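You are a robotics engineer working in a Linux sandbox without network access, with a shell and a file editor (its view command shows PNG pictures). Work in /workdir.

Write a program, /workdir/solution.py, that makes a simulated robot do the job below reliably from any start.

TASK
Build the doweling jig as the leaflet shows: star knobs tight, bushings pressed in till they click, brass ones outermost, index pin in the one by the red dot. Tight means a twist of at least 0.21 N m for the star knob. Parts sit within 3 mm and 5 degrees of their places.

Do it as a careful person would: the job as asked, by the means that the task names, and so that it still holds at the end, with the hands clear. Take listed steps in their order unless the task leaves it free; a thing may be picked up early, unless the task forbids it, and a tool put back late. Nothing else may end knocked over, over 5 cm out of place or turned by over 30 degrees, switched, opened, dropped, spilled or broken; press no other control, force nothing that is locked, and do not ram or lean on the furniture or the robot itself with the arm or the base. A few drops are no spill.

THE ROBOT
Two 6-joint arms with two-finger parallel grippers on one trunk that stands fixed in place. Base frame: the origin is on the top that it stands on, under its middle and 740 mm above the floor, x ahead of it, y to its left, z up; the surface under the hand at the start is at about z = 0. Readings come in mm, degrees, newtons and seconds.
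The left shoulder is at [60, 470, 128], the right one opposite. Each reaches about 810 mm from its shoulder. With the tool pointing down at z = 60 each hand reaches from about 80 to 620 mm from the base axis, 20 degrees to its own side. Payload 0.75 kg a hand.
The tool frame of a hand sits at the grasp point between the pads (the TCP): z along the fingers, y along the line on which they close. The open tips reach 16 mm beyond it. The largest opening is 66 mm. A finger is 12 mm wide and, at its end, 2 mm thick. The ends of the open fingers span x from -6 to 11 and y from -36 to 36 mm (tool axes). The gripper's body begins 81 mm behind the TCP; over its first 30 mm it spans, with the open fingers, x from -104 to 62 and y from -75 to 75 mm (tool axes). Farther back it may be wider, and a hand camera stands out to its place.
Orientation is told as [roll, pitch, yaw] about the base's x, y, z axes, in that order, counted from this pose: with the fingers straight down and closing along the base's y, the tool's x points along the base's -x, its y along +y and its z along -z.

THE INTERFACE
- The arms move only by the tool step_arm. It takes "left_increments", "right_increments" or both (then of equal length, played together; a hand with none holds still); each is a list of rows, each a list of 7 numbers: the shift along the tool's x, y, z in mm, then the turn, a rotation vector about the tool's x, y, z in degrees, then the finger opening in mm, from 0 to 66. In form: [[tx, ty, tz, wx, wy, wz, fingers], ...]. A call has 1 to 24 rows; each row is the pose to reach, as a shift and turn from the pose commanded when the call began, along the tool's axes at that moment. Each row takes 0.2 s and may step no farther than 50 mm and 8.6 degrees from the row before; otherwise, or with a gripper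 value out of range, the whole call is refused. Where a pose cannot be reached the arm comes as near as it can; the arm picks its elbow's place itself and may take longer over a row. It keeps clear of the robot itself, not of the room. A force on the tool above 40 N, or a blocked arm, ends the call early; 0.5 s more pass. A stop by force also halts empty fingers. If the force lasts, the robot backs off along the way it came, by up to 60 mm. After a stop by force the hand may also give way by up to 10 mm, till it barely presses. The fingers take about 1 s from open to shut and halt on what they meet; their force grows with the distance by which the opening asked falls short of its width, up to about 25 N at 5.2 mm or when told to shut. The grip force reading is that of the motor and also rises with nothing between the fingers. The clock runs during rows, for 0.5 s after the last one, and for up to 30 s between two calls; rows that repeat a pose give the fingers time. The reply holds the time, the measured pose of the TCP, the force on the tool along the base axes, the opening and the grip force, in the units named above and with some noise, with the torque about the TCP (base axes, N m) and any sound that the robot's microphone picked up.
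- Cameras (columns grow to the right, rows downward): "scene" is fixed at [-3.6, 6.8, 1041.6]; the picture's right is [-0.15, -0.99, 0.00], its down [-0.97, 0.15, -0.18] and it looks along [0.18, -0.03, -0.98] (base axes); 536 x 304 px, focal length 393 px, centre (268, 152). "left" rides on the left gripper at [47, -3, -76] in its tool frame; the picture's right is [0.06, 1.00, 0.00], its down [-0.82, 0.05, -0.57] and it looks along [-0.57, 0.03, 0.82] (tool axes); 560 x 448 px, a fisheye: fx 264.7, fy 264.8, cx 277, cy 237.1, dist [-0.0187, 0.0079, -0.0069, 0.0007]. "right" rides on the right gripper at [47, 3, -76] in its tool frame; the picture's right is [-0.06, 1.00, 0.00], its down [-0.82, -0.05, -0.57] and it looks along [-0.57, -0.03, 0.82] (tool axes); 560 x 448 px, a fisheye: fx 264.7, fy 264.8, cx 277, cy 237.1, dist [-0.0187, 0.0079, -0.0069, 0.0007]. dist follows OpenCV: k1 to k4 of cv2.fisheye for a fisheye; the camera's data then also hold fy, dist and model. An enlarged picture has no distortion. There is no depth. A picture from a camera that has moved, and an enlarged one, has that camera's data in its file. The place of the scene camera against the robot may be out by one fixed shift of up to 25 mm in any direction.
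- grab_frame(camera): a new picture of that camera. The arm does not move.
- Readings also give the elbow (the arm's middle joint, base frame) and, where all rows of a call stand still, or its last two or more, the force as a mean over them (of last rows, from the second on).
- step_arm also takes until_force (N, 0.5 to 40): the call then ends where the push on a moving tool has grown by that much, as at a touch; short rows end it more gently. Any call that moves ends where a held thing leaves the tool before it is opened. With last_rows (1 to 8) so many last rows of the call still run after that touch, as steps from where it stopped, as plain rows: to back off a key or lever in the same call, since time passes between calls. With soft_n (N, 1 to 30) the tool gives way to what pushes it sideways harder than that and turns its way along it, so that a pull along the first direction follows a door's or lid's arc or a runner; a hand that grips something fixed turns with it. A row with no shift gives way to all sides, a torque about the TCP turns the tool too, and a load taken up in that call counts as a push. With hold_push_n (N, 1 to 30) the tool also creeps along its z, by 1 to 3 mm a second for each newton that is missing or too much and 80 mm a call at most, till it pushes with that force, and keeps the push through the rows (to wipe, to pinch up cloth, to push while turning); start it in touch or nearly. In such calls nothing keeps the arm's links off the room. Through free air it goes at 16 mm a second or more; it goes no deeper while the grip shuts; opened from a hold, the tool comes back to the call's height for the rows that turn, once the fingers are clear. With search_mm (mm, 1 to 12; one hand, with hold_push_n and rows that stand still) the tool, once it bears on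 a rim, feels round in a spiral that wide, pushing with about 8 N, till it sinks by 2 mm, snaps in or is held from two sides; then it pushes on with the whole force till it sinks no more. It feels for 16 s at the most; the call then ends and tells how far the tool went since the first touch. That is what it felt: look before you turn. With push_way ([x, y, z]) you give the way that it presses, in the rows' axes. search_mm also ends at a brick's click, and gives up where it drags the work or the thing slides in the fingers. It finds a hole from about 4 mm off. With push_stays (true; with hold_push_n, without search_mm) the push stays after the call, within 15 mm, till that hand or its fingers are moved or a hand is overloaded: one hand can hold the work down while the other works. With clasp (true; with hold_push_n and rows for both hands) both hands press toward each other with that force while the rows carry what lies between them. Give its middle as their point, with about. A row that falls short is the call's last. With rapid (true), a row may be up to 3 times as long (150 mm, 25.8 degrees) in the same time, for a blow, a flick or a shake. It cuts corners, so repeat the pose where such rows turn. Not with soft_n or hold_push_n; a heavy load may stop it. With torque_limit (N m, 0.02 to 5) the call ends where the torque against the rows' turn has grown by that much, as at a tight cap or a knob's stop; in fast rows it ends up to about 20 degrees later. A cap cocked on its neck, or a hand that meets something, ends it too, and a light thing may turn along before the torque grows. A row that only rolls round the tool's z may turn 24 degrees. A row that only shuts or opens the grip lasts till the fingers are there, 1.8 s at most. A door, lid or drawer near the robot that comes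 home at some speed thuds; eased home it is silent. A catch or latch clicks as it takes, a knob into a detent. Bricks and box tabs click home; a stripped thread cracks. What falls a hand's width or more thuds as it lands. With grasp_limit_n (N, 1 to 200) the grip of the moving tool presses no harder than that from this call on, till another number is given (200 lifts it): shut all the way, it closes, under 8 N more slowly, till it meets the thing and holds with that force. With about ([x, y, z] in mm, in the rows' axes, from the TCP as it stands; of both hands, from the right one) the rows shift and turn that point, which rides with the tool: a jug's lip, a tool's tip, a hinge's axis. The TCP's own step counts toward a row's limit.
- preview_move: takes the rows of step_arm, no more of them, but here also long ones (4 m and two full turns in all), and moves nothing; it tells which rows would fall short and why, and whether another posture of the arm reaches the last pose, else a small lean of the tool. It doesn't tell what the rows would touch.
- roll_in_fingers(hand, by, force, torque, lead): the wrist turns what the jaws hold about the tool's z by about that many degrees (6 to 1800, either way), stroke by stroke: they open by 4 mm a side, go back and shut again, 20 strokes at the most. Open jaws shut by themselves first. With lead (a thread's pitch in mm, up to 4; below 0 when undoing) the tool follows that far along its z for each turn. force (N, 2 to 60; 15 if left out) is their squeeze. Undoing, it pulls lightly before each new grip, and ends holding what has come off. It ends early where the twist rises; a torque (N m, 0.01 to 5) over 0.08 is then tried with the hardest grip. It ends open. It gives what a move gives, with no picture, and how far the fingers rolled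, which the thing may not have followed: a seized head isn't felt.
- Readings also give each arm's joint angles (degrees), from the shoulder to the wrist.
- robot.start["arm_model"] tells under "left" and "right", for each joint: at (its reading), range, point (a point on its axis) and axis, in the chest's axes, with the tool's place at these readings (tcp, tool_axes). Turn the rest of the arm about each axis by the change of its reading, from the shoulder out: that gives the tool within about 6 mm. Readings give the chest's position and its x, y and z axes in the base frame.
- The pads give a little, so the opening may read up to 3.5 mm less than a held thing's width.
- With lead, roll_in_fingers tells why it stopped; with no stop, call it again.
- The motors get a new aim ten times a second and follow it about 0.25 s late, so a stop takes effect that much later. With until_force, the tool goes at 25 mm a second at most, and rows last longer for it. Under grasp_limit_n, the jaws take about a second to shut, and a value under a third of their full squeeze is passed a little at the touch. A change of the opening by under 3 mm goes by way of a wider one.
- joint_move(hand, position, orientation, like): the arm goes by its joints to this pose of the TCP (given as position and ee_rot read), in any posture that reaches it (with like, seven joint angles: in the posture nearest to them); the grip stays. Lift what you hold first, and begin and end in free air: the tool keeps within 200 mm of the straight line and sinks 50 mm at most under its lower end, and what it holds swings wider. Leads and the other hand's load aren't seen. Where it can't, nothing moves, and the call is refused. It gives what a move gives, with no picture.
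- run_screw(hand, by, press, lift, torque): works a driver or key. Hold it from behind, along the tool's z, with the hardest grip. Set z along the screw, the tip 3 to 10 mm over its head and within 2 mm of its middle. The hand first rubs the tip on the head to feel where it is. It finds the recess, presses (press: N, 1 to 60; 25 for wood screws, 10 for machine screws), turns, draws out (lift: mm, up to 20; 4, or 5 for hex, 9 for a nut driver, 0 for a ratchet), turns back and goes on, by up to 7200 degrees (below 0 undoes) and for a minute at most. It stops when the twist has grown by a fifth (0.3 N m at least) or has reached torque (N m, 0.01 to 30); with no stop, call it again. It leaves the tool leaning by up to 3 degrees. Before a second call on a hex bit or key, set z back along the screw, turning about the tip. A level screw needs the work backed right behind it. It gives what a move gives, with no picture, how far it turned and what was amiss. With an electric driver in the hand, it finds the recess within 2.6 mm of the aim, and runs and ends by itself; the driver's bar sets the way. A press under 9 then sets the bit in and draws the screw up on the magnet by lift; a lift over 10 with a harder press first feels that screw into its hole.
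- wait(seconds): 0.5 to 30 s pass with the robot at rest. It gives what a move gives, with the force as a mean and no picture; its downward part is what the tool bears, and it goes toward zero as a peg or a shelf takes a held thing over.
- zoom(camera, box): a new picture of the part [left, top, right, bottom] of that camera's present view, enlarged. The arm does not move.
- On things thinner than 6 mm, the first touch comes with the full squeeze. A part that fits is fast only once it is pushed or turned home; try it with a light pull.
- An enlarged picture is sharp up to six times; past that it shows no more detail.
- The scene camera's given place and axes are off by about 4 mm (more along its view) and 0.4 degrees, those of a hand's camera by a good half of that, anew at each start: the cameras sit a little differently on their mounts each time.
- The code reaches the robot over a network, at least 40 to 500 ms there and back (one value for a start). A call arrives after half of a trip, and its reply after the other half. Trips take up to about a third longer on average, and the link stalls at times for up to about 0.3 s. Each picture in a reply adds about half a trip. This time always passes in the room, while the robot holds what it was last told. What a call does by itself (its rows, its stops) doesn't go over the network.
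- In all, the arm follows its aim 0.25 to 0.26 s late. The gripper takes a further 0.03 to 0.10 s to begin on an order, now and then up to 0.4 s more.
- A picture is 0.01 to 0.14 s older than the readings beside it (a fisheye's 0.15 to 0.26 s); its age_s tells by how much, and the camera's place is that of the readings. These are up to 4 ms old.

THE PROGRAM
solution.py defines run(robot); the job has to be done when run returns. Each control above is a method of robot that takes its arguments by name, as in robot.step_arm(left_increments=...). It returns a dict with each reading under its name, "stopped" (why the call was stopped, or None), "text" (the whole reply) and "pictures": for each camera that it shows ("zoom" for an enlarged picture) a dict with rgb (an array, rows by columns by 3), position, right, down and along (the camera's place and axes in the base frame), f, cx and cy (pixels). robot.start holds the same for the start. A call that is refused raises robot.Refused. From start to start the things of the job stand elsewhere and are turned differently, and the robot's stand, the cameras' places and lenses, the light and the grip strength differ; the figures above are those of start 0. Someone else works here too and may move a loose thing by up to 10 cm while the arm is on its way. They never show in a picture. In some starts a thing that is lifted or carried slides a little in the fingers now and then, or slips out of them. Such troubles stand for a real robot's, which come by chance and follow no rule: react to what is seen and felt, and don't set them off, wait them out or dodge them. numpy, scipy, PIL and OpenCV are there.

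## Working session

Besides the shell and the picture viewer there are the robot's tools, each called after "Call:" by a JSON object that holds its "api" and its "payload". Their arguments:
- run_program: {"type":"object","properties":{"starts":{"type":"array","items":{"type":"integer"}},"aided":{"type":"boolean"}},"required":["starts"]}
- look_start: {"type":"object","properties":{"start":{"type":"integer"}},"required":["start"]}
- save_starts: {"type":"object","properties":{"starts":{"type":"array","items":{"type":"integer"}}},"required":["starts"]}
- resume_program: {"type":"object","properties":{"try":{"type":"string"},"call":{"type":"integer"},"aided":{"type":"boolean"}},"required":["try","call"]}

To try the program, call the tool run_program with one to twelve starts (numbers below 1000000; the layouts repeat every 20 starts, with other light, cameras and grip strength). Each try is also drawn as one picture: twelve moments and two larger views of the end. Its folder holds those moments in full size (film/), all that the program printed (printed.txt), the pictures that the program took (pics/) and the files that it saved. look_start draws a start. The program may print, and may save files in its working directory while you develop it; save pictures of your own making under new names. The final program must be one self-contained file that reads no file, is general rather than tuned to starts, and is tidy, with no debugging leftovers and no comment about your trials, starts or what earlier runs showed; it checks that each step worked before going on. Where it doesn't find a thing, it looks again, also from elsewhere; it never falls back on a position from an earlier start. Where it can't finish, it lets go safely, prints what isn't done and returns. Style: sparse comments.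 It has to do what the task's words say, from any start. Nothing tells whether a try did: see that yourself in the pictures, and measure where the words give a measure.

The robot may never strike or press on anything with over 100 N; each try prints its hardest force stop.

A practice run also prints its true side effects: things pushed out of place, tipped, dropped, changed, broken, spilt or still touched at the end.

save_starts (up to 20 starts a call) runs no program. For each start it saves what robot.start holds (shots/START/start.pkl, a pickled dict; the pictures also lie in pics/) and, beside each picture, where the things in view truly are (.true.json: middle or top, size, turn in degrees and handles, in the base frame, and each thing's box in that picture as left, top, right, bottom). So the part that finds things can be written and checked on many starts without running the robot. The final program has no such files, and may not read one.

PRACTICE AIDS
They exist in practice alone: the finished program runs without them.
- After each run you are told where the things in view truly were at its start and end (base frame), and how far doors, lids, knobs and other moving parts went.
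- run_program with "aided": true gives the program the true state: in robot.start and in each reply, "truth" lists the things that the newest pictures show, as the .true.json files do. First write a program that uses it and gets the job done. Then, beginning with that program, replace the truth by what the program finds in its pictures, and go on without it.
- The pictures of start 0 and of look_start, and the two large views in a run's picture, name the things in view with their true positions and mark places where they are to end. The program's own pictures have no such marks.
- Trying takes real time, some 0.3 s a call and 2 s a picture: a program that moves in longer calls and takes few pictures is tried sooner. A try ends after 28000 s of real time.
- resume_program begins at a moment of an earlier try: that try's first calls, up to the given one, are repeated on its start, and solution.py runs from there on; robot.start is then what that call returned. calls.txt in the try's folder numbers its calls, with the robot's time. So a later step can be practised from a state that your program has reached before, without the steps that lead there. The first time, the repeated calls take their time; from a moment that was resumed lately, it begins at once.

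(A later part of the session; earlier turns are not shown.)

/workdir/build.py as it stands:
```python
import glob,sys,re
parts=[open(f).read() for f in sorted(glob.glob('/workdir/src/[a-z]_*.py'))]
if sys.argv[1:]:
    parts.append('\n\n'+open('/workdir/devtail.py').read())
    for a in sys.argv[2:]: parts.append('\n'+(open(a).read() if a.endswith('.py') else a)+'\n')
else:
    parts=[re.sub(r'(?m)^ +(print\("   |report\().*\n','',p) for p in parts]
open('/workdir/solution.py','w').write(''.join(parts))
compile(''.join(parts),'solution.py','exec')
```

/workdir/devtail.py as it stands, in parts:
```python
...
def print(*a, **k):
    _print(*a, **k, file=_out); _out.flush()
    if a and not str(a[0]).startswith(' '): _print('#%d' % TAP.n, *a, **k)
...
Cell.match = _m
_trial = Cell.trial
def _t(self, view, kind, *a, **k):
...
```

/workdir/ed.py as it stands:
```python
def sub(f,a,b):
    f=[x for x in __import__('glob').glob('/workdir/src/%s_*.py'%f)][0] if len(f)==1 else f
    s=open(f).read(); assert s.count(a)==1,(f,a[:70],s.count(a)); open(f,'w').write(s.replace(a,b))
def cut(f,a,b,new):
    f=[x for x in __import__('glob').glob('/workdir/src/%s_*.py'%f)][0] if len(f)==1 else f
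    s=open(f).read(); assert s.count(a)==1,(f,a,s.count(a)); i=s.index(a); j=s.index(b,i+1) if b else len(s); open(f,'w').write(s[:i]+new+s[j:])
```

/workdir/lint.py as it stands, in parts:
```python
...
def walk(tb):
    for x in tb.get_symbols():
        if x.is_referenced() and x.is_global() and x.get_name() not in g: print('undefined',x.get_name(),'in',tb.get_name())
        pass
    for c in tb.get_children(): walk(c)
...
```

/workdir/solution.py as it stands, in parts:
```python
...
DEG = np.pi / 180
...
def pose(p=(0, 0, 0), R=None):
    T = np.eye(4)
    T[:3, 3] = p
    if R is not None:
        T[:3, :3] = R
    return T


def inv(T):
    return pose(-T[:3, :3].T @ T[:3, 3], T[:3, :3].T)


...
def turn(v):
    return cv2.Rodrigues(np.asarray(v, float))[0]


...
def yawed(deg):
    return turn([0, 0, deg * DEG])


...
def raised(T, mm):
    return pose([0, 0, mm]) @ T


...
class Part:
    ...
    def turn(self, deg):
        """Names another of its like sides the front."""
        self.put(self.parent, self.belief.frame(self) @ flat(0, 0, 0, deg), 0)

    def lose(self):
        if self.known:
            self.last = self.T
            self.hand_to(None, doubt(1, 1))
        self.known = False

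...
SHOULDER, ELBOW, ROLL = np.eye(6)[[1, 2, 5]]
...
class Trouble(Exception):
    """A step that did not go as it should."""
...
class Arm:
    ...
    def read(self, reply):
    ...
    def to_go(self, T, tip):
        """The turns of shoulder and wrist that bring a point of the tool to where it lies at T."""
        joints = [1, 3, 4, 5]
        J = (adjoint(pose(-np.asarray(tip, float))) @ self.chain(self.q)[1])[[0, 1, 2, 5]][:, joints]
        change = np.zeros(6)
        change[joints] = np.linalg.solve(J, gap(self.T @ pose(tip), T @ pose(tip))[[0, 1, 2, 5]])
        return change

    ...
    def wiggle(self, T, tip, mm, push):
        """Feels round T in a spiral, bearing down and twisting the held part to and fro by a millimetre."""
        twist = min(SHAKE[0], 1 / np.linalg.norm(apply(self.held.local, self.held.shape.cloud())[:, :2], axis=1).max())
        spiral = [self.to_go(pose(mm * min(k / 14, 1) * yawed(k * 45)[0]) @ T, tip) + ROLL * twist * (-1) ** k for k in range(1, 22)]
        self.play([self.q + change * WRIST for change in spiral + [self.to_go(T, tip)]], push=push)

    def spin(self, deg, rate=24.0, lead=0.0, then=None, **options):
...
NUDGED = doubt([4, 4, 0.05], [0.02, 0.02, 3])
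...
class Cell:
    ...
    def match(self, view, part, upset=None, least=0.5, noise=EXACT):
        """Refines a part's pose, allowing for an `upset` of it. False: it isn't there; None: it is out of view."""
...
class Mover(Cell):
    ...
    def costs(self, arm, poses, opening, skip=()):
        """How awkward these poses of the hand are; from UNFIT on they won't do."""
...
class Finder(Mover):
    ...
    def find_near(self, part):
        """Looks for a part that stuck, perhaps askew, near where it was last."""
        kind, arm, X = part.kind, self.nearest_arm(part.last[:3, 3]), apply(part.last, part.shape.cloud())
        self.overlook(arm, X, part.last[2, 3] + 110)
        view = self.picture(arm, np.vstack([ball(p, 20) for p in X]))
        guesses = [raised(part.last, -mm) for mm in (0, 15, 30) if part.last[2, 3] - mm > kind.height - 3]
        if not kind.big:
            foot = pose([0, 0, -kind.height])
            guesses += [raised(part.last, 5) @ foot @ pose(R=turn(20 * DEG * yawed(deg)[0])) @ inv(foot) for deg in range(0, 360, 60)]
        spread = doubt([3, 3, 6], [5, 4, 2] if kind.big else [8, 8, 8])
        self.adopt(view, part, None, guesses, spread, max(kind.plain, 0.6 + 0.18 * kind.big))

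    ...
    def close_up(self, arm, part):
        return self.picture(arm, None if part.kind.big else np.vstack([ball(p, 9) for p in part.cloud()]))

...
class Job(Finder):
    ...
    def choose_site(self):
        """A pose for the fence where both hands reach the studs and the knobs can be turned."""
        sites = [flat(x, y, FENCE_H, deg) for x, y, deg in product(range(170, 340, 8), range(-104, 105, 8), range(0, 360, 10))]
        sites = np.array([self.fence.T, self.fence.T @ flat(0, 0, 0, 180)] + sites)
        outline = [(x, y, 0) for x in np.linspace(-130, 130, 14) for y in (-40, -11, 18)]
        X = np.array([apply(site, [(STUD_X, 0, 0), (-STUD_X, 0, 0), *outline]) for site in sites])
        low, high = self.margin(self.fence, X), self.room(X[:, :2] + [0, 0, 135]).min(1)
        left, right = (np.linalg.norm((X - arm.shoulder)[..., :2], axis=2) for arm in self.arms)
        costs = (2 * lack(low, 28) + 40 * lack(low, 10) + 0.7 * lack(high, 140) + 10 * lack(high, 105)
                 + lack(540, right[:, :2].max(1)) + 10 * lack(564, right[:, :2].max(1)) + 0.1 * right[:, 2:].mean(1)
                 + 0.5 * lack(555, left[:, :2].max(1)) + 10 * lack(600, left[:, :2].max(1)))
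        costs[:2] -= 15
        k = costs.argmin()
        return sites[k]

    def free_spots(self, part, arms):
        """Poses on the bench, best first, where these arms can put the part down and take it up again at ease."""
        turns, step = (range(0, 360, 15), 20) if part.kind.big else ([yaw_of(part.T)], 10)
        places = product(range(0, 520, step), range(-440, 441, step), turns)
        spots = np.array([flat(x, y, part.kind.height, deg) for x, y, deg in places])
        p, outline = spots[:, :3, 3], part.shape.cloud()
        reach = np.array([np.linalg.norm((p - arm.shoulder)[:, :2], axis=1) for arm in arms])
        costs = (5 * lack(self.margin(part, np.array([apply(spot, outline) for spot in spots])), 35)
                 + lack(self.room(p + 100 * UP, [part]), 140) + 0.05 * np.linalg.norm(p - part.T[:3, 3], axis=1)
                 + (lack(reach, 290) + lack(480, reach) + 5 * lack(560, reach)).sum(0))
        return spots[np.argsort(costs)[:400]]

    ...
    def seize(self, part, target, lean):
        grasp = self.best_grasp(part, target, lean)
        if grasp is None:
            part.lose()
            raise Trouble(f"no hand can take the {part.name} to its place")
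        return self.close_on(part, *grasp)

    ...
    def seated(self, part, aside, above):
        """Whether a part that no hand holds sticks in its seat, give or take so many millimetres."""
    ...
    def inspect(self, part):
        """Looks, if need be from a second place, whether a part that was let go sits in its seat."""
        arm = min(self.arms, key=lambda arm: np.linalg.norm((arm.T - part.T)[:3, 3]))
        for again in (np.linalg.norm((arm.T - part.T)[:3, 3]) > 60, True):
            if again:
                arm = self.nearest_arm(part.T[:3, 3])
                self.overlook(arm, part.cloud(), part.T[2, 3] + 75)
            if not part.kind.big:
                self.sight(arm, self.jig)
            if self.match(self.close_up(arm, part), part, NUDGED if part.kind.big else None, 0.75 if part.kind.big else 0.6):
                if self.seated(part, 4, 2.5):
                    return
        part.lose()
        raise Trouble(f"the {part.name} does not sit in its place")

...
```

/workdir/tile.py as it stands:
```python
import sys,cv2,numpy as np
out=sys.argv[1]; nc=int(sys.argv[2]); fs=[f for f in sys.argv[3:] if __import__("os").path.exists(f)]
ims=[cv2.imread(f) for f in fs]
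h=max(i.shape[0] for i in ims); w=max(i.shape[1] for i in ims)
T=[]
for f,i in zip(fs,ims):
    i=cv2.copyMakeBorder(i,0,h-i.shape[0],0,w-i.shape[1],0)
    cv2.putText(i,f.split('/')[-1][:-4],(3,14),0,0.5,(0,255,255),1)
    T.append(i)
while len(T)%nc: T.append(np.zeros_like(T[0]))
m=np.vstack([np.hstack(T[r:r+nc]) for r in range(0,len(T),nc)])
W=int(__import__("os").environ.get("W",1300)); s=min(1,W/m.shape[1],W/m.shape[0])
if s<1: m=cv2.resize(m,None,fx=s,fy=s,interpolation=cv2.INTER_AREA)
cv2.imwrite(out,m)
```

```bash
cd /workdir; cat > e17.py <<'E'
from ed import *
cut('j','''        k = costs.argmin()
        print("   site"''','''    def free_spots''','''        return sites[costs.argmin()]

''')
cut('j','''            if self.match(self.close_up(arm, part), part, NUDGED if part.kind.big''','''        part.lose()
        raise Trouble(f"the {part.name} does not sit''','''            upset, least = (NUDGED, 0.75) if part.kind.big else (None, 0.6)
            if self.match(self.close_up(arm, part), part, upset, least) and self.seated(part, 4, 2.5):
                return
''')
sub('e','''        spiral = [self.to_go(pose(mm * min(k / 14, 1) * yawed(k * 45)[0]) @ T, tip) + ROLL * twist * (-1) ** k for k in range(1, 22)]
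''','''        spiral = [self.to_go(pose(mm * min(k / 14, 1) * yawed(k * 45)[0]) @ T, tip) + ROLL * twist * (-1) ** k
                  for k in range(1, 22)]
''')
sub('i','''            guesses += [raised(part.last, 5) @ foot @ pose(R=turn(20 * DEG * yawed(deg)[0])) @ inv(foot) for deg in range(0, 360, 60)]
''','''            leans = [pose(R=turn(20 * DEG * yawed(deg)[0])) for deg in range(0, 360, 60)]
            guesses += [raised(part.last, 5) @ foot @ lean @ inv(foot) for lean in leans]
''')
E
python e17.py; python build.py; python lint.py; grep -n "print(" solution.py; grep -n -i -E "trial|start [0-9]|debug|TODO|earlier|truth" solution.py | cut -c1-140; python - <<'E'
import ast
t=ast.parse(open('/workdir/solution.py').read())
for f in ast.walk(t):
    if isinstance(f,ast.FunctionDef):
        st={n.id for n in ast.walk(f) if isinstance(n,ast.Name) and isinstance(n.ctx,ast.Store)}|{a.arg for a in f.args.args}
        ld={n.id for n in ast.walk(f) if isinstance(n,ast.Name) and isinstance(n.ctx,ast.Load)}
        u=st-ld-{'_','self'}
        if u: print(f.name,u)
E
```

```text
unused global run
unused def run
unused def __matmul__
2167 lines, longest 130
1373:        self.clutter |= self.footprint(PLATE, self.plate.T)
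1393:    def footprint(kind, T):
1769:                self.clutter |= self.footprint(part.kind, target)
2137:                print(f"Trying again: {trouble}.")
2163:        print("The jig is built.")
2165:        print(f"Stopped: {trouble}. Not done: {', '.join(step[0] for step in steps)}.")
1086:    def trial(self, view, kind, guess, noise, aimed=50.0, skip=()):
1411:                    found.append((self.trial(scan.view, kind, guess, spread, 8), guess, spread))
1422:        straight, turned = (self.trial(view, PLATE, self.plate.frame() @ flat(0, 0, 0, deg), doubt(2, 1), skip=[self.plate])
1434:            fit = self.trial(view, part.kind, parent.frame() @ T if parent else Frame(T), own)
1487:                fit = self.trial(view, BUSHING, self.block.frame() @ seat, play, skip=bushings)
```

```bash
cd /workdir; sed -i 's/\.trial(/.probe(/g; s/def trial(/def probe(/' src/*.py; sed -i 's/Cell\.trial/Cell.probe/g' devtail.py; python build.py dev && python build.py; python lint.py; cp solution.py final_a.py; md5sum solution.py
```

```text
unused global run
unused def __matmul__
unused def run
2167 lines, longest 130
06f9ef69a4369caad2207cda09cd7a6b  solution.py
```

Call:
{"api": "run_program", "payload": {"starts": [234,235,236,237,238,239,240,241,242,243,244,245]}}

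```text
start 234: the program ran to its end; ended at 1007 s after 459 calls; force stops 0; side effects: none; picture: runs/041_start234/film.png
truly, at the start (base frame, mm): beech jig fence middle [285.0, 96.0, 26.0], turned 117.0 degrees; drilled jig plate middle [329.0, 435.0, 14.0], turned 92.0 degrees; index pin middle [465.0, -167.0, 24.0], turned 69.0 degrees; thick washer middle [240.0, 305.0, 24.0], turned -90.0 degrees; thick washer middle [240.0, 255.0, 24.0], turned -90.0 degrees; brass drill bushing middle [346.0, -159.0, 35.0], turned -100.0 degrees; steel drill bushing middle [295.0, -150.0, 35.0], turned -100.0 degrees; steel drill bushing middle [268.0, -297.0, 35.0], turned -100.0 degrees; steel drill bushing middle [337.0, -208.0, 35.0], turned -100.0 degrees; steel drill bushing middle [277.0, -248.0, 35.0], turned -100.0 degrees; brass drill bushing middle [286.0, -199.0, 35.0], turned -100.0 degrees; star knob middle [120.0, -40.0, 12.0], turned 91.0 degrees; star knob middle [125.0, -166.0, 12.0], turned 11.0 degrees; bushing block middle [307.0, -228.0, 18.0], turned -100.0 degrees; leaflet middle [562.0, 117.0, 133.0], turned -77.0 degrees
truly, at the end (base frame, mm): beech jig fence middle [224.0, 24.0, 26.0], turned 158.0 degrees; drilled jig plate middle [220.0, 13.0, 36.0], turned -22.0 degrees; index pin middle [139.0, 27.0, 44.0], turned 49.0 degrees; thick washer middle [124.0, 63.0, 44.0], turned -124.0 degrees; thick washer middle [325.0, -16.0, 44.0], turned -112.0 degrees; brass drill bushing middle [139.0, 28.0, 41.0], turned -73.0 degrees; steel drill bushing middle [169.0, 16.0, 41.0], turned -73.0 degrees; steel drill bushing middle [199.0, 4.0, 41.0], turned -90.0 degrees; steel drill bushing middle [258.0, -20.0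, 41.0], turned -67.0 degrees; steel drill bushing middle [228.0, -8.0, 41.0], turned -91.0 degrees; brass drill bushing middle [288.0, -32.0, 41.0], turned -103.0 degrees; star knob middle [124.0, 64.0, 58.0], turned -94.0 degrees; star knob middle [325.0, -17.0, 58.0], turned -151.0 degrees; bushing block middle [307.0, -228.0, 18.0], turned -100.0 degrees; small primed panel middle [320.0, 750.0, 78.0], turned -90.0 degrees; small primed panel middle [389.0, 750.0, 78.0], turned -90.0 degrees
Trying again: the steel bushing did not click.
Trying again: the brass bushing did not go in.
Trying again: the brass bushing has slid in the fingers.
Trying again: the brass bushing did not click.
The jig is built.

start 235: the program ran to its end; ended at 859 s after 437 calls; force stops 0; side effects: none; picture: runs/041_start235/film.png
truly, at the start (base frame, mm): beech jig fence middle [261.0, -92.0, 26.0], turned -174.0 degrees; drilled jig plate middle [358.0, 317.0, 11.0], turned -102.0 degrees; index pin middle [473.0, -265.0, 24.0], turned 172.0 degrees; thick washer middle [190.0, 305.0, 24.0], turned -90.0 degrees; thick washer middle [190.0, 255.0, 24.0], turned -90.0 degrees; brass drill bushing middle [296.0, -185.0, 35.0], turned -90.0 degrees; steel drill bushing middle [244.0, -185.0, 35.0], turned -90.0 degrees; steel drill bushing middle [244.0, -335.0, 35.0], turned -90.0 degrees; steel drill bushing middle [296.0, -235.0, 35.0], turned -90.0 degrees; steel drill bushing middle [244.0, -285.0, 35.0], turned -90.0 degrees; brass drill bushing middle [244.0, -235.0, 35.0], turned -90.0 degrees; star knob middle [-8.0, -112.0, 12.0], turned -62.0 degrees; star knob middle [148.0, -269.0, 12.0], turned -78.0 degrees; bushing block middle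 [270.0, -260.0, 18.0], turned -90.0 degrees; leaflet middle [555.0, 44.0, 133.0], turned -92.0 degrees
truly, at the end (base frame, mm): beech jig fence middle [211.0, -47.0, 26.0], turned -161.0 degrees; drilled jig plate middle [215.0, -57.0, 36.0], turned 19.0 degrees; index pin middle [145.0, -99.0, 44.0], turned -85.0 degrees; thick washer middle [109.0, -81.0, 44.0], turned -131.0 degrees; thick washer middle [314.0, -12.0, 44.0], turned -96.0 degrees; brass drill bushing middle [145.0, -98.0, 41.0], turned -11.0 degrees; steel drill bushing middle [206.0, -78.0, 41.0], turned -96.0 degrees; steel drill bushing middle [236.0, -67.0, 41.0], turned -47.0 degrees; steel drill bushing middle [266.0, -57.0, 41.0], turned -71.0 degrees; steel drill bushing middle [175.0, -88.0, 41.0], turned -56.0 degrees; brass drill bushing middle [296.0, -47.0, 41.0], turned -71.0 degrees; star knob middle [109.0, -81.0, 58.0], turned 35.0 degrees; star knob middle [314.0, -12.0, 58.0], turned 152.0 degrees; bushing block middle [270.0, -260.0, 18.0], turned -90.0 degrees; small primed panel middle [340.0, 750.0, 78.0], turned -90.0 degrees; small primed panel middle [270.0, 750.0, 78.0], turned -90.0 degrees
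Trying again: the plate has slid in the fingers.
Trying again: the left arm stopped in row 8 (left hand): the held thing left the tool; the commanded pose is now the measured one.
The jig is built.

start 236: the program ran to its end; ended at 845 s after 407 calls; force stops 0; side effects: none; picture: runs/041_start236/film.png
truly, at the start (base frame, mm): beech jig fence middle [278.0, 85.0, 26.0], turned 126.0 degrees; drilled jig plate middle [47.0, 191.0, 6.0], turned -92.0 degrees; index pin middle [338.0, -204.0, 29.0], turned -82.0 degrees; thick washer middle [190.0, 305.0, 24.0], turned -90.0 degrees; thick washer middle [190.0, 255.0, 24.0], turned -90.0 degrees; brass drill bushing middle [325.0, -105.0, 35.0], turned -82.0 degrees; steel drill bushing middle [273.0, -112.0, 35.0], turned -82.0 degrees; steel drill bushing middle [293.0, -261.0, 35.0], turned -82.0 degrees; steel drill bushing middle [332.0, -155.0, 35.0], turned -82.0 degrees; steel drill bushing middle [287.0, -211.0, 35.0], turned -82.0 degrees; brass drill bushing middle [280.0, -162.0, 35.0], turned -82.0 degrees; star knob middle [172.0, -85.0, 12.0], turned 114.0 degrees; star knob middle [124.0, -192.0, 12.0], turned 22.0 degrees; bushing block middle [309.0, -183.0, 18.0], turned -82.0 degrees; leaflet middle [523.0, 20.0, 133.0], turned -99.0 degrees
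truly, at the end (base frame, mm): beech jig fence middle [229.0, 28.0, 26.0], turned 157.0 degrees; drilled jig plate middle [233.0, 37.0, 36.0], turned 157.0 degrees; index pin middle [313.0, 22.0, 44.0], turned -12.0 degrees; thick washer middle [329.0, -13.0, 44.0], turned -89.0 degrees; brass drill bushing middle [313.0, 22.0, 41.0], turned -67.0 degrees; steel drill bushing middle [225.0, 59.0, 41.0], turned -68.0 degrees; steel drill bushing middle [284.0, 34.0, 41.0], turned -48.0 degrees; steel drill bushing middle [195.0, 71.0, 41.0], turned -53.0 degrees; steel drill bushing middle [254.0, 46.0, 41.0], turned -68.0 degrees; brass drill bushing middle [166.0, 83.0, 41.0], turned -68.0 degrees; star knob middle [129.0, 69.0, 58.0], turned -8.0 degrees; star knob middle [328.0, -14.0, 58.0], turned -92.0 degrees; bushing block middle [309.0, -184.0, 18.0], turned -82.0 degrees; small primed panel middle [339.0, 750.0, 78.0], turned -90.0 degrees; small primed panel middle [270.0, 750.0, 78.0], turned -90.0 degrees
Trying again: the star knob is not where it was.
The jig is built.

start 237: the program ran to its end; ended at 1023 s after 440 calls; force stops 0; side effects: none; picture: runs/041_start237/film.png
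truly, at the start (base frame, mm): beech jig fence middle [292.0, -57.0, 26.0], turned 95.0 degrees; drilled jig plate middle [189.0, 336.0, 14.0], turned -10.0 degrees; index pin middle [380.0, -347.0, 24.0], turned -96.0 degrees; thick washer middle [190.0, 255.0, 24.0], turned -90.0 degrees; thick washer middle [190.0, 205.0, 24.0], turned -90.0 degrees; brass drill bushing middle [268.0, -250.0, 35.0], turned -83.0 degrees; steel drill bushing middle [217.0, -256.0, 35.0], turned -83.0 degrees; steel drill bushing middle [234.0, -405.0, 35.0], turned -83.0 degrees; steel drill bushing middle [274.0, -299.0, 35.0], turned -83.0 degrees; steel drill bushing middle [228.0, -355.0, 35.0], turned -83.0 degrees; brass drill bushing middle [222.0, -305.0, 35.0], turned -83.0 degrees; star knob middle [190.0, -63.0, 12.0], turned -126.0 degrees; star knob middle [86.0, -274.0, 12.0], turned 118.0 degrees; bushing block middle [251.0, -327.0, 18.0], turned -83.0 degrees; small primed panel middle [340.0, 700.0, 78.0], turned -90.0 degrees; small primed panel middle [270.0, 700.0, 78.0], turned -90.0 degrees
truly, at the end (base frame, mm): beech jig fence middle [244.0, 24.0, 26.0], turned -19.0 degrees; drilled jig plate middle [240.0, 15.0, 36.0], turned -19.0 degrees; index pin middle [159.0, 25.0, 43.0], turned -23.0 degrees; thick washer middle [142.0, 60.0, 44.0], turned -114.0 degrees; thick washer middle [346.0, -10.0, 44.0], turned -145.0 degrees; brass drill bushing middle [159.0, 25.0, 40.0], turned -56.0 degrees; steel drill bushing middle [250.0, -6.0, 41.0], turned -64.0 degrees; steel drill bushing middle [189.0, 15.0, 41.0], turned -41.0 degrees; steel drill bushing middle [280.0, -17.0, 41.0], turned -40.0 degrees; steel drill bushing middle [220.0, 4.0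, 41.0], turned -44.0 degrees; brass drill bushing middle [310.0, -27.0, 41.0], turned -79.0 degrees; star knob middle [346.0, -11.0, 58.0], turned 91.0 degrees; star knob middle [142.0, 60.0, 58.0], turned -8.0 degrees; bushing block middle [252.0, -326.0, 18.0], turned -84.0 degrees; small primed panel middle [340.0, 700.0, 78.0], turned -90.0 degrees; small primed panel middle [270.0, 700.0, 78.0], turned -90.0 degrees
Trying again: the plate has slid in the fingers.
Trying again: the star knob missed its stud.
Trying again: the brass bushing did not click.
The jig is built.

start 238: the program ran to its end; ended at 896 s after 430 calls; force stops 0; side effects: none; picture: runs/041_start238/film.png
truly, at the start (base frame, mm): beech jig fence middle [259.0, -19.0, 26.0], turned -117.0 degrees; drilled jig plate middle [274.0, 311.0, 15.0], turned -73.0 degrees; index pin middle [322.0, -179.0, 24.0], turned 81.0 degrees; thick washer middle [140.0, 305.0, 24.0], turned -90.0 degrees; thick washer middle [140.0, 255.0, 24.0], turned -90.0 degrees; brass drill bushing middle [238.0, -197.0, 35.0], turned -90.0 degrees; steel drill bushing middle [186.0, -196.0, 35.0], turned -90.0 degrees; steel drill bushing middle [185.0, -346.0, 35.0], turned -90.0 degrees; steel drill bushing middle [238.0, -247.0, 35.0], turned -90.0 degrees; steel drill bushing middle [186.0, -296.0, 35.0], turned -90.0 degrees; brass drill bushing middle [186.0, -246.0, 35.0], turned -90.0 degrees; star knob middle [4.0, -187.0, 12.0], turned -19.0 degrees; star knob middle [106.0, -336.0, 12.0], turned -82.0 degrees; small primed panel middle [289.0, 750.0, 78.0], turned -90.0 degrees; bushing block middle [212.0, -272.0, 18.0], turned -90.0 degrees; small primed panel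 middle [220.0, 750.0, 78.0], turned -90.0 degrees
truly, at the end (base frame, mm): beech jig fence middle [227.0, -40.0, 26.0], turned -161.0 degrees; drilled jig plate middle [231.0, -51.0, 36.0], turned 18.0 degrees; index pin middle [160.0, -91.0, 44.0], turned 140.0 degrees; thick washer middle [124.0, -75.0, 44.0], turned -101.0 degrees; thick washer middle [329.0, -6.0, 44.0], turned -87.0 degrees; brass drill bushing middle [160.0, -91.0, 41.0], turned -28.0 degrees; steel drill bushing middle [221.0, -71.0, 41.0], turned -90.0 degrees; steel drill bushing middle [251.0, -61.0, 41.0], turned -72.0 degrees; steel drill bushing middle [281.0, -51.0, 41.0], turned -87.0 degrees; steel drill bushing middle [190.0, -81.0, 41.0], turned -75.0 degrees; brass drill bushing middle [312.0, -41.0, 41.0], turned -88.0 degrees; star knob middle [329.0, -6.0, 58.0], turned -151.0 degrees; star knob middle [124.0, -75.0, 58.0], turned 88.0 degrees; bushing block middle [212.0, -271.0, 18.0], turned -90.0 degrees
The jig is built.

start 239: the program ran to its end; ended at 866 s after 409 calls; force stops 0; side effects: none; picture: runs/041_start239/film.png
truly, at the start (base frame, mm): beech jig fence middle [410.0, 108.0, 26.0], turned -90.0 degrees; drilled jig plate middle [324.0, 325.0, 16.0], turned -90.0 degrees; index pin middle [381.0, -352.0, 24.0], turned -96.0 degrees; thick washer middle [240.0, 305.0, 24.0], turned -90.0 degrees; thick washer middle [240.0, 255.0, 24.0], turned -90.0 degrees; brass drill bushing middle [326.0, -231.0, 35.0], turned -90.0 degrees; steel drill bushing middle [274.0, -231.0, 35.0], turned -90.0 degrees; steel drill bushing middle [274.0, -381.0, 35.0], turned -90.0 degrees; steel drill bushing middle [326.0, -281.0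, 35.0], turned -90.0 degrees; steel drill bushing middle [274.0, -331.0, 35.0], turned -90.0 degrees; brass drill bushing middle [274.0, -281.0, 35.0], turned -90.0 degrees; star knob middle [184.0, -64.0, 12.0], turned -102.0 degrees; star knob middle [142.0, -232.0, 12.0], turned -137.0 degrees; bushing block middle [300.0, -306.0, 18.0], turned -90.0 degrees; leaflet middle [589.0, 129.0, 133.0], turned -82.0 degrees
truly, at the end (base frame, mm): beech jig fence middle [234.0, 25.0, 26.0], turned -19.0 degrees; drilled jig plate middle [230.0, 15.0, 36.0], turned -19.0 degrees; index pin middle [149.0, 26.0, 44.0], turned -10.0 degrees; thick washer middle [133.0, 61.0, 44.0], turned -125.0 degrees; thick washer middle [336.0, -11.0, 44.0], turned -110.0 degrees; brass drill bushing middle [150.0, 26.0, 41.0], turned -49.0 degrees; steel drill bushing middle [240.0, -6.0, 41.0], turned -64.0 degrees; steel drill bushing middle [180.0, 15.0, 41.0], turned -39.0 degrees; steel drill bushing middle [270.0, -17.0, 41.0], turned -45.0 degrees; steel drill bushing middle [210.0, 5.0, 41.0], turned -45.0 degrees; brass drill bushing middle [300.0, -27.0, 41.0], turned -80.0 degrees; star knob middle [336.0, -11.0, 58.0], turned 147.0 degrees; star knob middle [132.0, 60.0, 58.0], turned 111.0 degrees; bushing block middle [301.0, -306.0, 18.0], turned -90.0 degrees; leaflet middle [589.0, 129.0, 133.0], turned -82.0 degrees
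Trying again: the star knob missed its stud.
The jig is built.

start 240: the program ran to its end; ended at 839 s after 426 calls; force stops 0; side effects: none; picture: runs/041_start240/film.png
truly, at the start (base frame, mm): beech jig fence middle [263.0, 62.0, 26.0], turned -167.0 degrees; drilled jig plate middle [339.0, 330.0, 14.0], turned 75.0 degrees; index pin middle [330.0, -181.0, 24.0], turned 144.0 degrees; thick washer middle [190.0, 255.0, 24.0], turned -90.0 degrees; thick washer middle [190.0, 205.0, 24.0], turned -90.0 degrees; brass drill bushing middle [239.0, -205.0, 35.0], turned -89.0 degrees; steel drill bushing middle [187.0, -205.0, 35.0], turned -89.0 degrees; steel drill bushing middle [189.0, -355.0, 35.0], turned -89.0 degrees; steel drill bushing middle [240.0, -255.0, 35.0], turned -89.0 degrees; steel drill bushing middle [189.0, -305.0, 35.0], turned -89.0 degrees; brass drill bushing middle [188.0, -255.0, 35.0], turned -89.0 degrees; star knob middle [91.0, -52.0, 12.0], turned 47.0 degrees; star knob middle [7.0, -277.0, 12.0], turned -88.0 degrees; leaflet middle [540.0, 86.0, 133.0], turned -97.0 degrees; bushing block middle [214.0, -280.0, 18.0], turned -89.0 degrees
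truly, at the end (base frame, mm): beech jig fence middle [238.0, -65.0, 26.0], turned 20.0 degrees; drilled jig plate middle [242.0, -76.0, 36.0], turned 20.0 degrees; index pin middle [172.0, -119.0, 44.0], turned -125.0 degrees; thick washer middle [136.0, -102.0, 44.0], turned -1.0 degrees; thick washer middle [339.0, -28.0, 44.0], turned 179.0 degrees; brass drill bushing middle [172.0, -119.0, 41.0], turned -137.0 degrees; steel drill bushing middle [233.0, -97.0, 41.0], turned -91.0 degrees; steel drill bushing middle [263.0, -86.0, 41.0], turned -70.0 degrees; steel drill bushing middle [293.0, -75.0, 41.0], turned -70.0 degrees; steel drill bushing middle [203.0, -108.0, 41.0], turned -70.0 degrees; brass drill bushing middle [323.0, -64.0, 41.0], turned -92.0 degrees; star knob middle [137.0, -102.0, 58.0], turned 43.0 degrees; star knob middle [340.0, -28.0, 58.0], turned 87.0 degrees; bushing block middle [215.0, -280.0, 18.0], turned -89.0 degrees; small primed panel middle [339.0, 700.0, 78.0], turned -90.0 degrees; small primed panel middle [270.0, 700.0, 78.0], turned -90.0 degrees
Trying again: the star knob has slid in the fingers.
Trying again: the brass bushing did not go in.
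Trying again: the brass bushing has slid in the fingers.
The jig is built.

start 241: the program ran to its end; ended at 942 s after 424 calls; force stops 0; side effects: none; picture: runs/041_start241/film.png
truly, at the start (base frame, mm): beech jig fence middle [224.0, 8.0, 26.0], turned -134.0 degrees; drilled jig plate middle [246.0, 460.0, 13.0], turned -87.0 degrees; index pin middle [348.0, -311.0, 29.0], turned -109.0 degrees; thick washer middle [140.0, 305.0, 24.0], turned -90.0 degrees; thick washer middle [140.0, 255.0, 24.0], turned -90.0 degrees; brass drill bushing middle [381.0, -217.0, 35.0], turned -109.0 degrees; steel drill bushing middle [332.0, -200.0, 35.0], turned -109.0 degrees; steel drill bushing middle [282.0, -341.0, 35.0], turned -109.0 degrees; steel drill bushing middle [365.0, -264.0, 35.0], turned -109.0 degrees; steel drill bushing middle [299.0, -294.0, 35.0], turned -109.0 degrees; brass drill bushing middle [315.0, -247.0, 35.0], turned -109.0 degrees; star knob middle [194.0, -163.0, 12.0], turned -126.0 degrees; star knob middle [57.0, -155.0, 12.0], turned -31.0 degrees; leaflet middle [488.0, 96.0, 133.0], turned -97.0 degrees; bushing block middle [332.0, -279.0, 18.0], turned -109.0 degrees
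truly, at the end (base frame, mm): beech jig fence middle [208.0, -60.0, 26.0], turned -162.0 degrees; drilled jig plate middle [211.0, -70.0, 36.0], turned 18.0 degrees; index pin middle [141.0, -111.0, 44.0], turned -16.0 degrees; thick washer middle [105.0, -93.0, 44.0], turned -110.0 degrees; thick washer middle [311.0, -25.0, 44.0], turned -95.0 degrees; brass drill bushing middle [141.0, -110.0, 41.0], turned -49.0 degrees; steel drill bushing middle [262.0, -70.0, 41.0], turned -92.0 degrees; steel drill bushing middle [232.0, -80.0, 41.0], turned -71.0 degrees; steel drill bushing middle [171.0, -100.0, 41.0], turned -78.0 degrees; steel drill bushing middle [201.0, -90.0, 41.0], turned -92.0 degrees; brass drill bushing middle [293.0, -60.0, 41.0], turned -97.0 degrees; star knob middle [105.0, -93.0, 58.0], turned -98.0 degrees; star knob middle [310.0, -26.0, 58.0], turned -148.0 degrees; bushing block middle [331.0, -280.0, 18.0], turned -109.0 degrees; leaflet middle [488.0, 96.0, 133.0], turned -97.0 degrees; small primed panel middle [290.0, 750.0, 78.0], turned -90.0 degrees
The jig is built.

start 242: the program ran to its end; ended at 506 s after 217 calls; force stops 0; side effects: none; picture: runs/041_start242/film.png
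truly, at the start (base frame, mm): beech jig fence middle [272.0, 52.0, 26.0], turned -89.0 degrees; drilled jig plate middle [365.0, 222.0, 14.0], turned -100.0 degrees; index pin middle [434.0, -247.0, 24.0], turned 72.0 degrees; thick washer middle [240.0, 305.0, 24.0], turned -90.0 degrees; thick washer middle [240.0, 255.0, 24.0], turned -90.0 degrees; brass drill bushing middle [302.0, -167.0, 35.0], turned -88.0 degrees; steel drill bushing middle [250.0, -169.0, 35.0], turned -88.0 degrees; steel drill bushing middle [256.0, -319.0, 35.0], turned -88.0 degrees; steel drill bushing middle [304.0, -217.0, 35.0], turned -88.0 degrees; steel drill bushing middle [254.0, -269.0, 35.0], turned -88.0 degrees; brass drill bushing middle [252.0, -219.0, 35.0], turned -88.0 degrees; star knob middle [190.0, -95.0, 12.0], turned -148.0 degrees; star knob middle [50.0, -180.0, 12.0], turned -82.0 degrees; bushing block middle [279.0, -243.0, 18.0], turned -88.0 degrees; leaflet middle [560.0, 102.0, 133.0], turned -88.0 degrees
truly, at the end (base frame, mm): beech jig fence middle [247.0, 27.0, 26.0], turned -20.0 degrees; drilled jig plate middle [220.0, 167.0, 6.0], turned -14.0 degrees; index pin middle [434.0, -247.0, 24.0], turned 72.0 degrees; thick washer middle [240.0, 305.0, 24.0], turned -90.0 degrees; thick washer middle [240.0, 255.0, 24.0], turned -90.0 degrees; brass drill bushing middle [302.0, -167.0, 35.0], turned -88.0 degrees; steel drill bushing middle [250.0, -169.0, 35.0], turned -88.0 degrees; steel drill bushing middle [256.0, -319.0, 35.0], turned -88.0 degrees; steel drill bushing middle [304.0, -217.0, 35.0], turned -88.0 degrees; steel drill bushing middle [254.0, -269.0, 35.0], turned -88.0 degrees; brass drill bushing middle [252.0, -219.0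, 35.0], turned -88.0 degrees; star knob middle [190.0, -95.0, 12.0], turned -148.0 degrees; star knob middle [50.0, -180.0, 12.0], turned -82.0 degrees; bushing block middle [279.0, -243.0, 18.0], turned -88.0 degrees; small primed panel middle [320.0, 750.0, 78.0], turned -90.0 degrees; small primed panel middle [389.0, 750.0, 78.0], turned -90.0 degrees
Trying again: the plate sticks.
Trying again: the plate has slid in the fingers.
Trying again: the plate sticks.
Trying again: the plate has slid in the fingers.
Trying again: the plate sticks.
Trying again: the plate sticks.
Trying again: the plate has slid in the fingers.
Stopped: the plate sticks. Not done: plate, washer, washer, star knob, star knob, steel bushing, steel bushing, steel bushing, steel bushing, brass bushing, brass bushing, index pin.

start 243: the program ran to its end; ended at 936 s after 385 calls; force stops 0; side effects: none; picture: runs/041_start243/film.png
truly, at the start (base frame, mm): beech jig fence middle [365.0, -60.0, 26.0], turned -118.0 degrees; drilled jig plate middle [215.0, 305.0, 13.0], turned 168.0 degrees; index pin middle [408.0, -250.0, 24.0], turned -15.0 degrees; thick washer middle [240.0, 205.0, 24.0], turned -90.0 degrees; thick washer middle [240.0, 155.0, 24.0], turned -90.0 degrees; brass drill bushing middle [304.0, -297.0, 35.0], turned -83.0 degrees; steel drill bushing middle [253.0, -303.0, 35.0], turned -83.0 degrees; steel drill bushing middle [272.0, -452.0, 35.0], turned -83.0 degrees; steel drill bushing middle [311.0, -346.0, 35.0], turned -83.0 degrees; steel drill bushing middle [265.0, -402.0, 35.0], turned -83.0 degrees; brass drill bushing middle [259.0, -353.0, 35.0], turned -83.0 degrees; star knob middle [197.0, -183.0, 12.0], turned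 -149.0 degrees; star knob middle [113.0, -275.0, 12.0], turned 84.0 degrees; small primed panel middle [390.0, 650.0, 78.0], turned -90.0 degrees; bushing block middle [288.0, -374.0, 18.0], turned -83.0 degrees; small primed panel middle [320.0, 650.0, 78.0], turned -90.0 degrees
truly, at the end (base frame, mm): beech jig fence middle [249.0, -58.0, 26.0], turned -162.0 degrees; drilled jig plate middle [253.0, -68.0, 36.0], turned 18.0 degrees; index pin middle [182.0, -108.0, 44.0], turned 60.0 degrees; thick washer middle [146.0, -91.0, 44.0], turned -116.0 degrees; thick washer middle [352.0, -24.0, 44.0], turned -79.0 degrees; brass drill bushing middle [182.0, -108.0, 41.0], turned 4.0 degrees; steel drill bushing middle [243.0, -88.0, 41.0], turned -55.0 degrees; steel drill bushing middle [273.0, -78.0, 41.0], turned -27.0 degrees; steel drill bushing middle [304.0, -68.0, 41.0], turned -43.0 degrees; steel drill bushing middle [212.0, -98.0, 41.0], turned -45.0 degrees; brass drill bushing middle [334.0, -58.0, 41.0], turned -69.0 degrees; star knob middle [352.0, -24.0, 58.0], turned 88.0 degrees; star knob middle [146.0, -91.0, 58.0], turned -14.0 degrees; bushing block middle [289.0, -374.0, 18.0], turned -83.0 degrees; small primed panel middle [320.0, 650.0, 78.0], turned -90.0 degrees; small primed panel middle [390.0, 650.0, 78.0], turned -90.0 degrees
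The jig is built.

start 244: the program ran to its end; ended at 925 s after 446 calls; force stops 0; side effects: none; picture: runs/041_start244/film.png
truly, at the start (base frame, mm): beech jig fence middle [191.0, 17.0, 26.0], turned -112.0 degrees; drilled jig plate middle [287.0, 370.0, 13.0], turned -77.0 degrees; index pin middle [329.0, -264.0, 24.0], turned -19.0 degrees; thick washer middle [140.0, 305.0, 24.0], turned -90.0 degrees; thick washer middle [140.0, 255.0, 24.0], turned -90.0 degrees; brass drill bushing middle [240.0, -160.0, 35.0], turned -89.0 degrees; steel drill bushing middle [188.0, -160.0, 35.0], turned -89.0 degrees; steel drill bushing middle [189.0, -310.0, 35.0], turned -89.0 degrees; steel drill bushing middle [240.0, -210.0, 35.0], turned -89.0 degrees; steel drill bushing middle [189.0, -260.0, 35.0], turned -89.0 degrees; brass drill bushing middle [188.0, -210.0, 35.0], turned -89.0 degrees; star knob middle [65.0, -129.0, 12.0], turned -166.0 degrees; star knob middle [92.0, -262.0, 12.0], turned -144.0 degrees; leaflet middle [448.0, -4.0, 133.0], turned -95.0 degrees; bushing block middle [214.0, -235.0, 18.0], turned -89.0 degrees
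truly, at the end (base frame, mm): beech jig fence middle [196.0, 9.0, 26.0], turned -32.0 degrees; drilled jig plate middle [191.0, -1.0, 36.0], turned -32.0 degrees; index pin middle [114.0, 28.0, 44.0], turned -53.0 degrees; thick washer middle [104.0, 66.0, 44.0], turned -114.0 degrees; thick washer middle [287.0, -49.0, 44.0], turned -96.0 degrees; brass drill bushing middle [114.0, 28.0, 41.0], turned -64.0 degrees; steel drill bushing middle [195.0, -23.0, 41.0], turned -82.0 degrees; steel drill bushing middle [141.0, 11.0, 41.0], turned -63.0 degrees; steel drill bushing middle [222.0, -40.0, 41.0], turned -81.0 degrees; steel drill bushing middle [168.0, -6.0, 41.0], turned -78.0 degrees; brass drill bushing middle [249.0, -57.0, 41.0], turned -108.0 degrees; star knob middle [287.0, -49.0, 58.0], turned 149.0 degrees; star knob middle [105.0, 66.0, 58.0], turned -37.0 degrees; bushing block middle [214.0, -235.0, 18.0], turned -90.0 degrees; small primed panel middle [289.0, 750.0, 78.0], turned -90.0 degrees; small primed panel middle [220.0, 750.0, 78.0], turned -90.0 degrees
Trying again: the right arm stopped in row 7 (right hand): the arm was blocked (upper arm on something outside); the commanded pose is now the measured one.
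Trying again: the right arm stopped in row 4 (right hand): the arm was blocked (upper arm on something outside); the commanded pose is now the measured one.
The jig is built.

start 245: the program ran to its end; ended at 920 s after 434 calls; force stops 0; side effects: none; picture: runs/041_start245/film.png
truly, at the start (base frame, mm): beech jig fence middle [231.0, 58.0, 26.0], turned -125.0 degrees; drilled jig plate middle [231.0, 376.0, 16.0], turned 75.0 degrees; index pin middle [321.0, -202.0, 24.0], turned -150.0 degrees; thick washer middle [140.0, 305.0, 24.0], turned -90.0 degrees; thick washer middle [140.0, 255.0, 24.0], turned -90.0 degrees; brass drill bushing middle [243.0, -171.0, 35.0], turned -93.0 degrees; steel drill bushing middle [191.0, -169.0, 35.0], turned -93.0 degrees; steel drill bushing middle [183.0, -319.0, 35.0], turned -93.0 degrees; steel drill bushing middle [240.0, -221.0, 35.0], turned -93.0 degrees; steel drill bushing middle [186.0, -269.0, 35.0], turned -93.0 degrees; brass drill bushing middle [188.0, -219.0, 35.0], turned -93.0 degrees; star knob middle [104.0, -121.0, 12.0], turned 19.0 degrees; star knob middle [3.0, -192.0, 12.0], turned 54.0 degrees; leaflet middle [457.0, 87.0, 133.0], turned -95.0 degrees; bushing block middle [213.0, -245.0, 18.0], turned -93.0 degrees
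truly, at the end (base frame, mm): beech jig fence middle [197.0, 16.0, 26.0], turned -30.0 degrees; drilled jig plate middle [192.0, 6.0, 36.0], turned -30.0 degrees; index pin middle [115.0, 33.0, 44.0], turned -51.0 degrees; thick washer middle [105.0, 71.0, 44.0], turned -117.0 degrees; thick washer middle [290.0, -39.0, 44.0], turned -93.0 degrees; brass drill bushing middle [115.0, 32.0, 41.0], turned -64.0 degrees; steel drill bushing middle [142.0, 16.0, 41.0], turned -87.0 degrees; steel drill bushing middle [197.0, -16.0, 41.0], turned -60.0 degrees; steel drill bushing middle [225.0, -32.0, 41.0], turned -79.0 degrees; steel drill bushing middle [170.0, 0.0, 41.0], turned -79.0 degrees; brass drill bushing middle [253.0, -49.0, 41.0], turned -109.0 degrees; star knob middle [291.0, -39.0, 58.0], turned -145.0 degrees; star knob middle [104.0, 71.0, 58.0], turned -154.0 degrees; bushing block middle [213.0, -244.0, 18.0], turned -93.0 degrees; small primed panel middle [290.0, 750.0, 78.0], turned -90.0 degrees; leaflet middle [457.0, 87.0, 133.0], turned -95.0 degrees
The jig is built.
```

View /workdir/runs/041_start242/film.png

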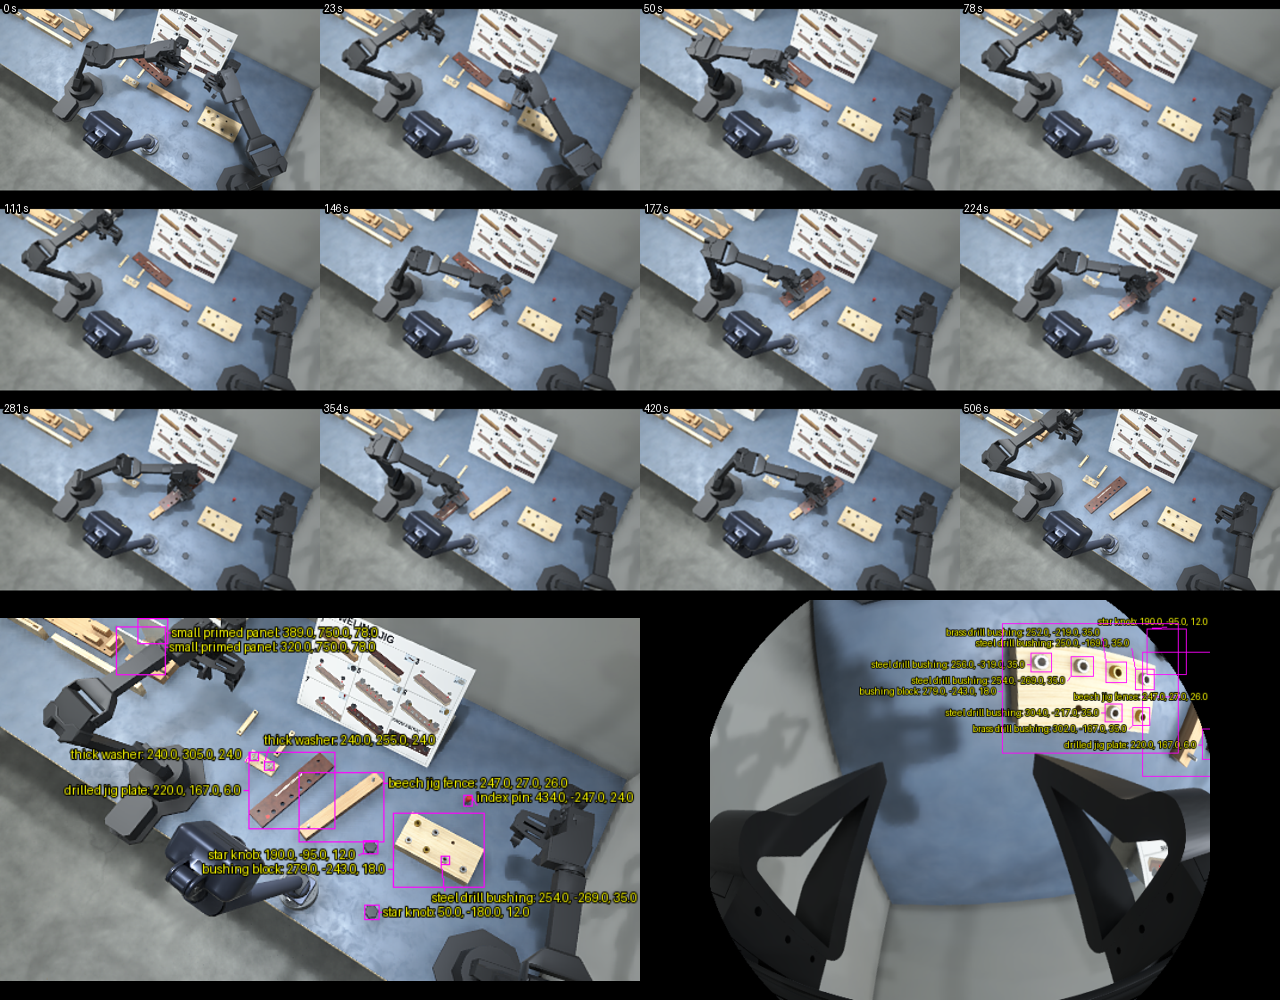

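```bash
cd /workdir; ls runs/041_start242 runs/041_start242/pics | head -150 | xargs; sed -n 55,110p runs/041_start242/calls.txt | cut -c1-200
```

```text
runs/041_start242: calls.txt film film.png pics printed.txt solution.py runs/041_start242/pics: 000_left.json 000_left.png 000_right.json 000_right.png 000_scene.json 000_scene.png 004_right.json 004_right.png 007_right.json 007_right.png 009_right.json 009_right.png 012_right.json 012_right.png 015_right.json 015_right.png 018_right.json 018_right.png 023_left.json 023_left.png 026_left.json 026_left.png 028_left.json 028_left.png 031_left.json 031_left.png 033_left.json 033_left.png 036_left.json 036_left.png 039_zoom.json 039_zoom.png 043_right.json 043_right.png 044_zoom.json 044_zoom.png 047_right.json 047_right.png 048_zoom.json 048_zoom.png 051_zoom.json 051_zoom.png 053_zoom.json 053_zoom.png 056_zoom.json 056_zoom.png 060_left.json 060_left.png 070_left.json 070_left.png 073_left.json 073_left.png 079_left.json 079_left.png 081_left.json 081_left.png 084_left.json 084_left.png 091_left.json 091_left.png 093_left.json 093_left.png 096_left.json 096_left.png 098_left.json 098_left.png 100_left.json 100_left.png 105_left.json 105_left.png 109_left.json 109_left.png 116_left.json 116_left.png 118_left.json 118_left.png 120_left.json 120_left.png 125_left.json 125_left.png 127_left.json 127_left.png 129_left.json 129_left.png 132_left.json 132_left.png 138_left.json 138_left.png 141_left.json 141_left.png 148_left.json 148_left.png 150_left.json 150_left.png 152_left.json 152_left.png 157_left.json 157_left.png 159_left.json 159_left.png 161_left.json 161_left.png 163_left.json 163_left.png 169_left.json 169_left.png 173_left.json 173_left.png 181_left.json 181_left.png 186_left.json 186_left.png 189_left.json 189_left.png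 196_left.json 196_left.png 200_left.json 200_left.png 202_left.json 202_left.png 204_left.json 204_left.png 206_left.json 206_left.png 213_left.json 213_left.png 216_left.json 216_left.png 223_left.json 223_left.png 225_left.json 225_left.png 227_left.json 227_left.png 231_left.json 231_left.png 234_left.json 234_left.png 236_left.json 236_left.png 238_left.json
55 137.2 s grab_frame
56 140.1 s step_arm
57 142.1 s step_arm
58 143.6 s step_arm
59 146.0 s step_arm
60 146.2 s grab_frame
61 150.5 s step_arm
62 150.7 s grab_frame
63 156.5 s step_arm
64 156.8 s grab_frame
65 159.6 s step_arm
66 162.3 s step_arm
67 163.9 s step_arm
68 165.9 s step_arm
69 168.3 s step_arm
70 168.6 s grab_frame
71 173.9 s step_arm
72 174.1 s grab_frame
73 176.6 s step_arm
74 176.8 s grab_frame
75 179.5 s step_arm
76 179.7 s grab_frame
77 182.3 s step_arm
78 182.6 s grab_frame
79 185.0 s step_arm
80 190.4 s step_arm
81 192.8 s step_arm
82 193.0 s grab_frame
83 199.0 s step_arm
84 200.9 s step_arm
85 201.2 s grab_frame
86 207.1 s step_arm
87 209.1 s step_arm
88 210.3 s wait
89 212.5 s step_arm
90 215.4 s step_arm
91 215.7 s grab_frame
92 218.7 s step_arm
93 218.9 s grab_frame
94 221.4 s step_arm
95 221.6 s grab_frame
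96 224.0 s wait
97 226.1 s step_arm
98 228.9 s step_arm
99 229.2 s grab_frame
100 231.6 s step_arm
101 231.8 s grab_frame
102 234.2 s step_arm
103 234.5 s grab_frame
104 237.5 s step_arm
105 237.7 s grab_frame
106 241.4 s step_arm
107 243.1 s step_arm
108 248.5 s step_arm
109 250.9 s step_arm
110 251.1 s grab_frame
```

```bash
cd /workdir; P=runs/041_start242/pics; W=420 python tile.py view/a.png 3 $P/079_left.png $P/084_left.png $P/091_left.png $P/093_left.png $P/096_left.png $P/098_left.png $P/100_left.png $P/105_left.png $P/109_left.png; python build.py dev; echo
```

```text
(no output)
```

View /workdir/view/a.png

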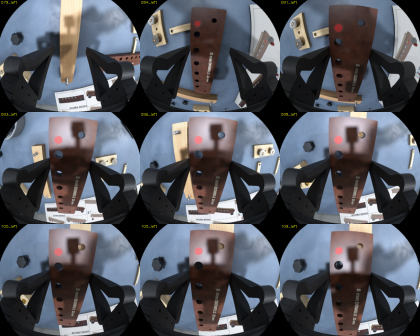

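```bash
cd /workdir; P=runs/041_start242/pics; W=1400 python tile.py view/a.png 3 $P/098_left.png $P/100_left.png $P/105_left.png $P/109_left.png $P/116_left.png $P/127_left.png
```

```text
(no output)
```

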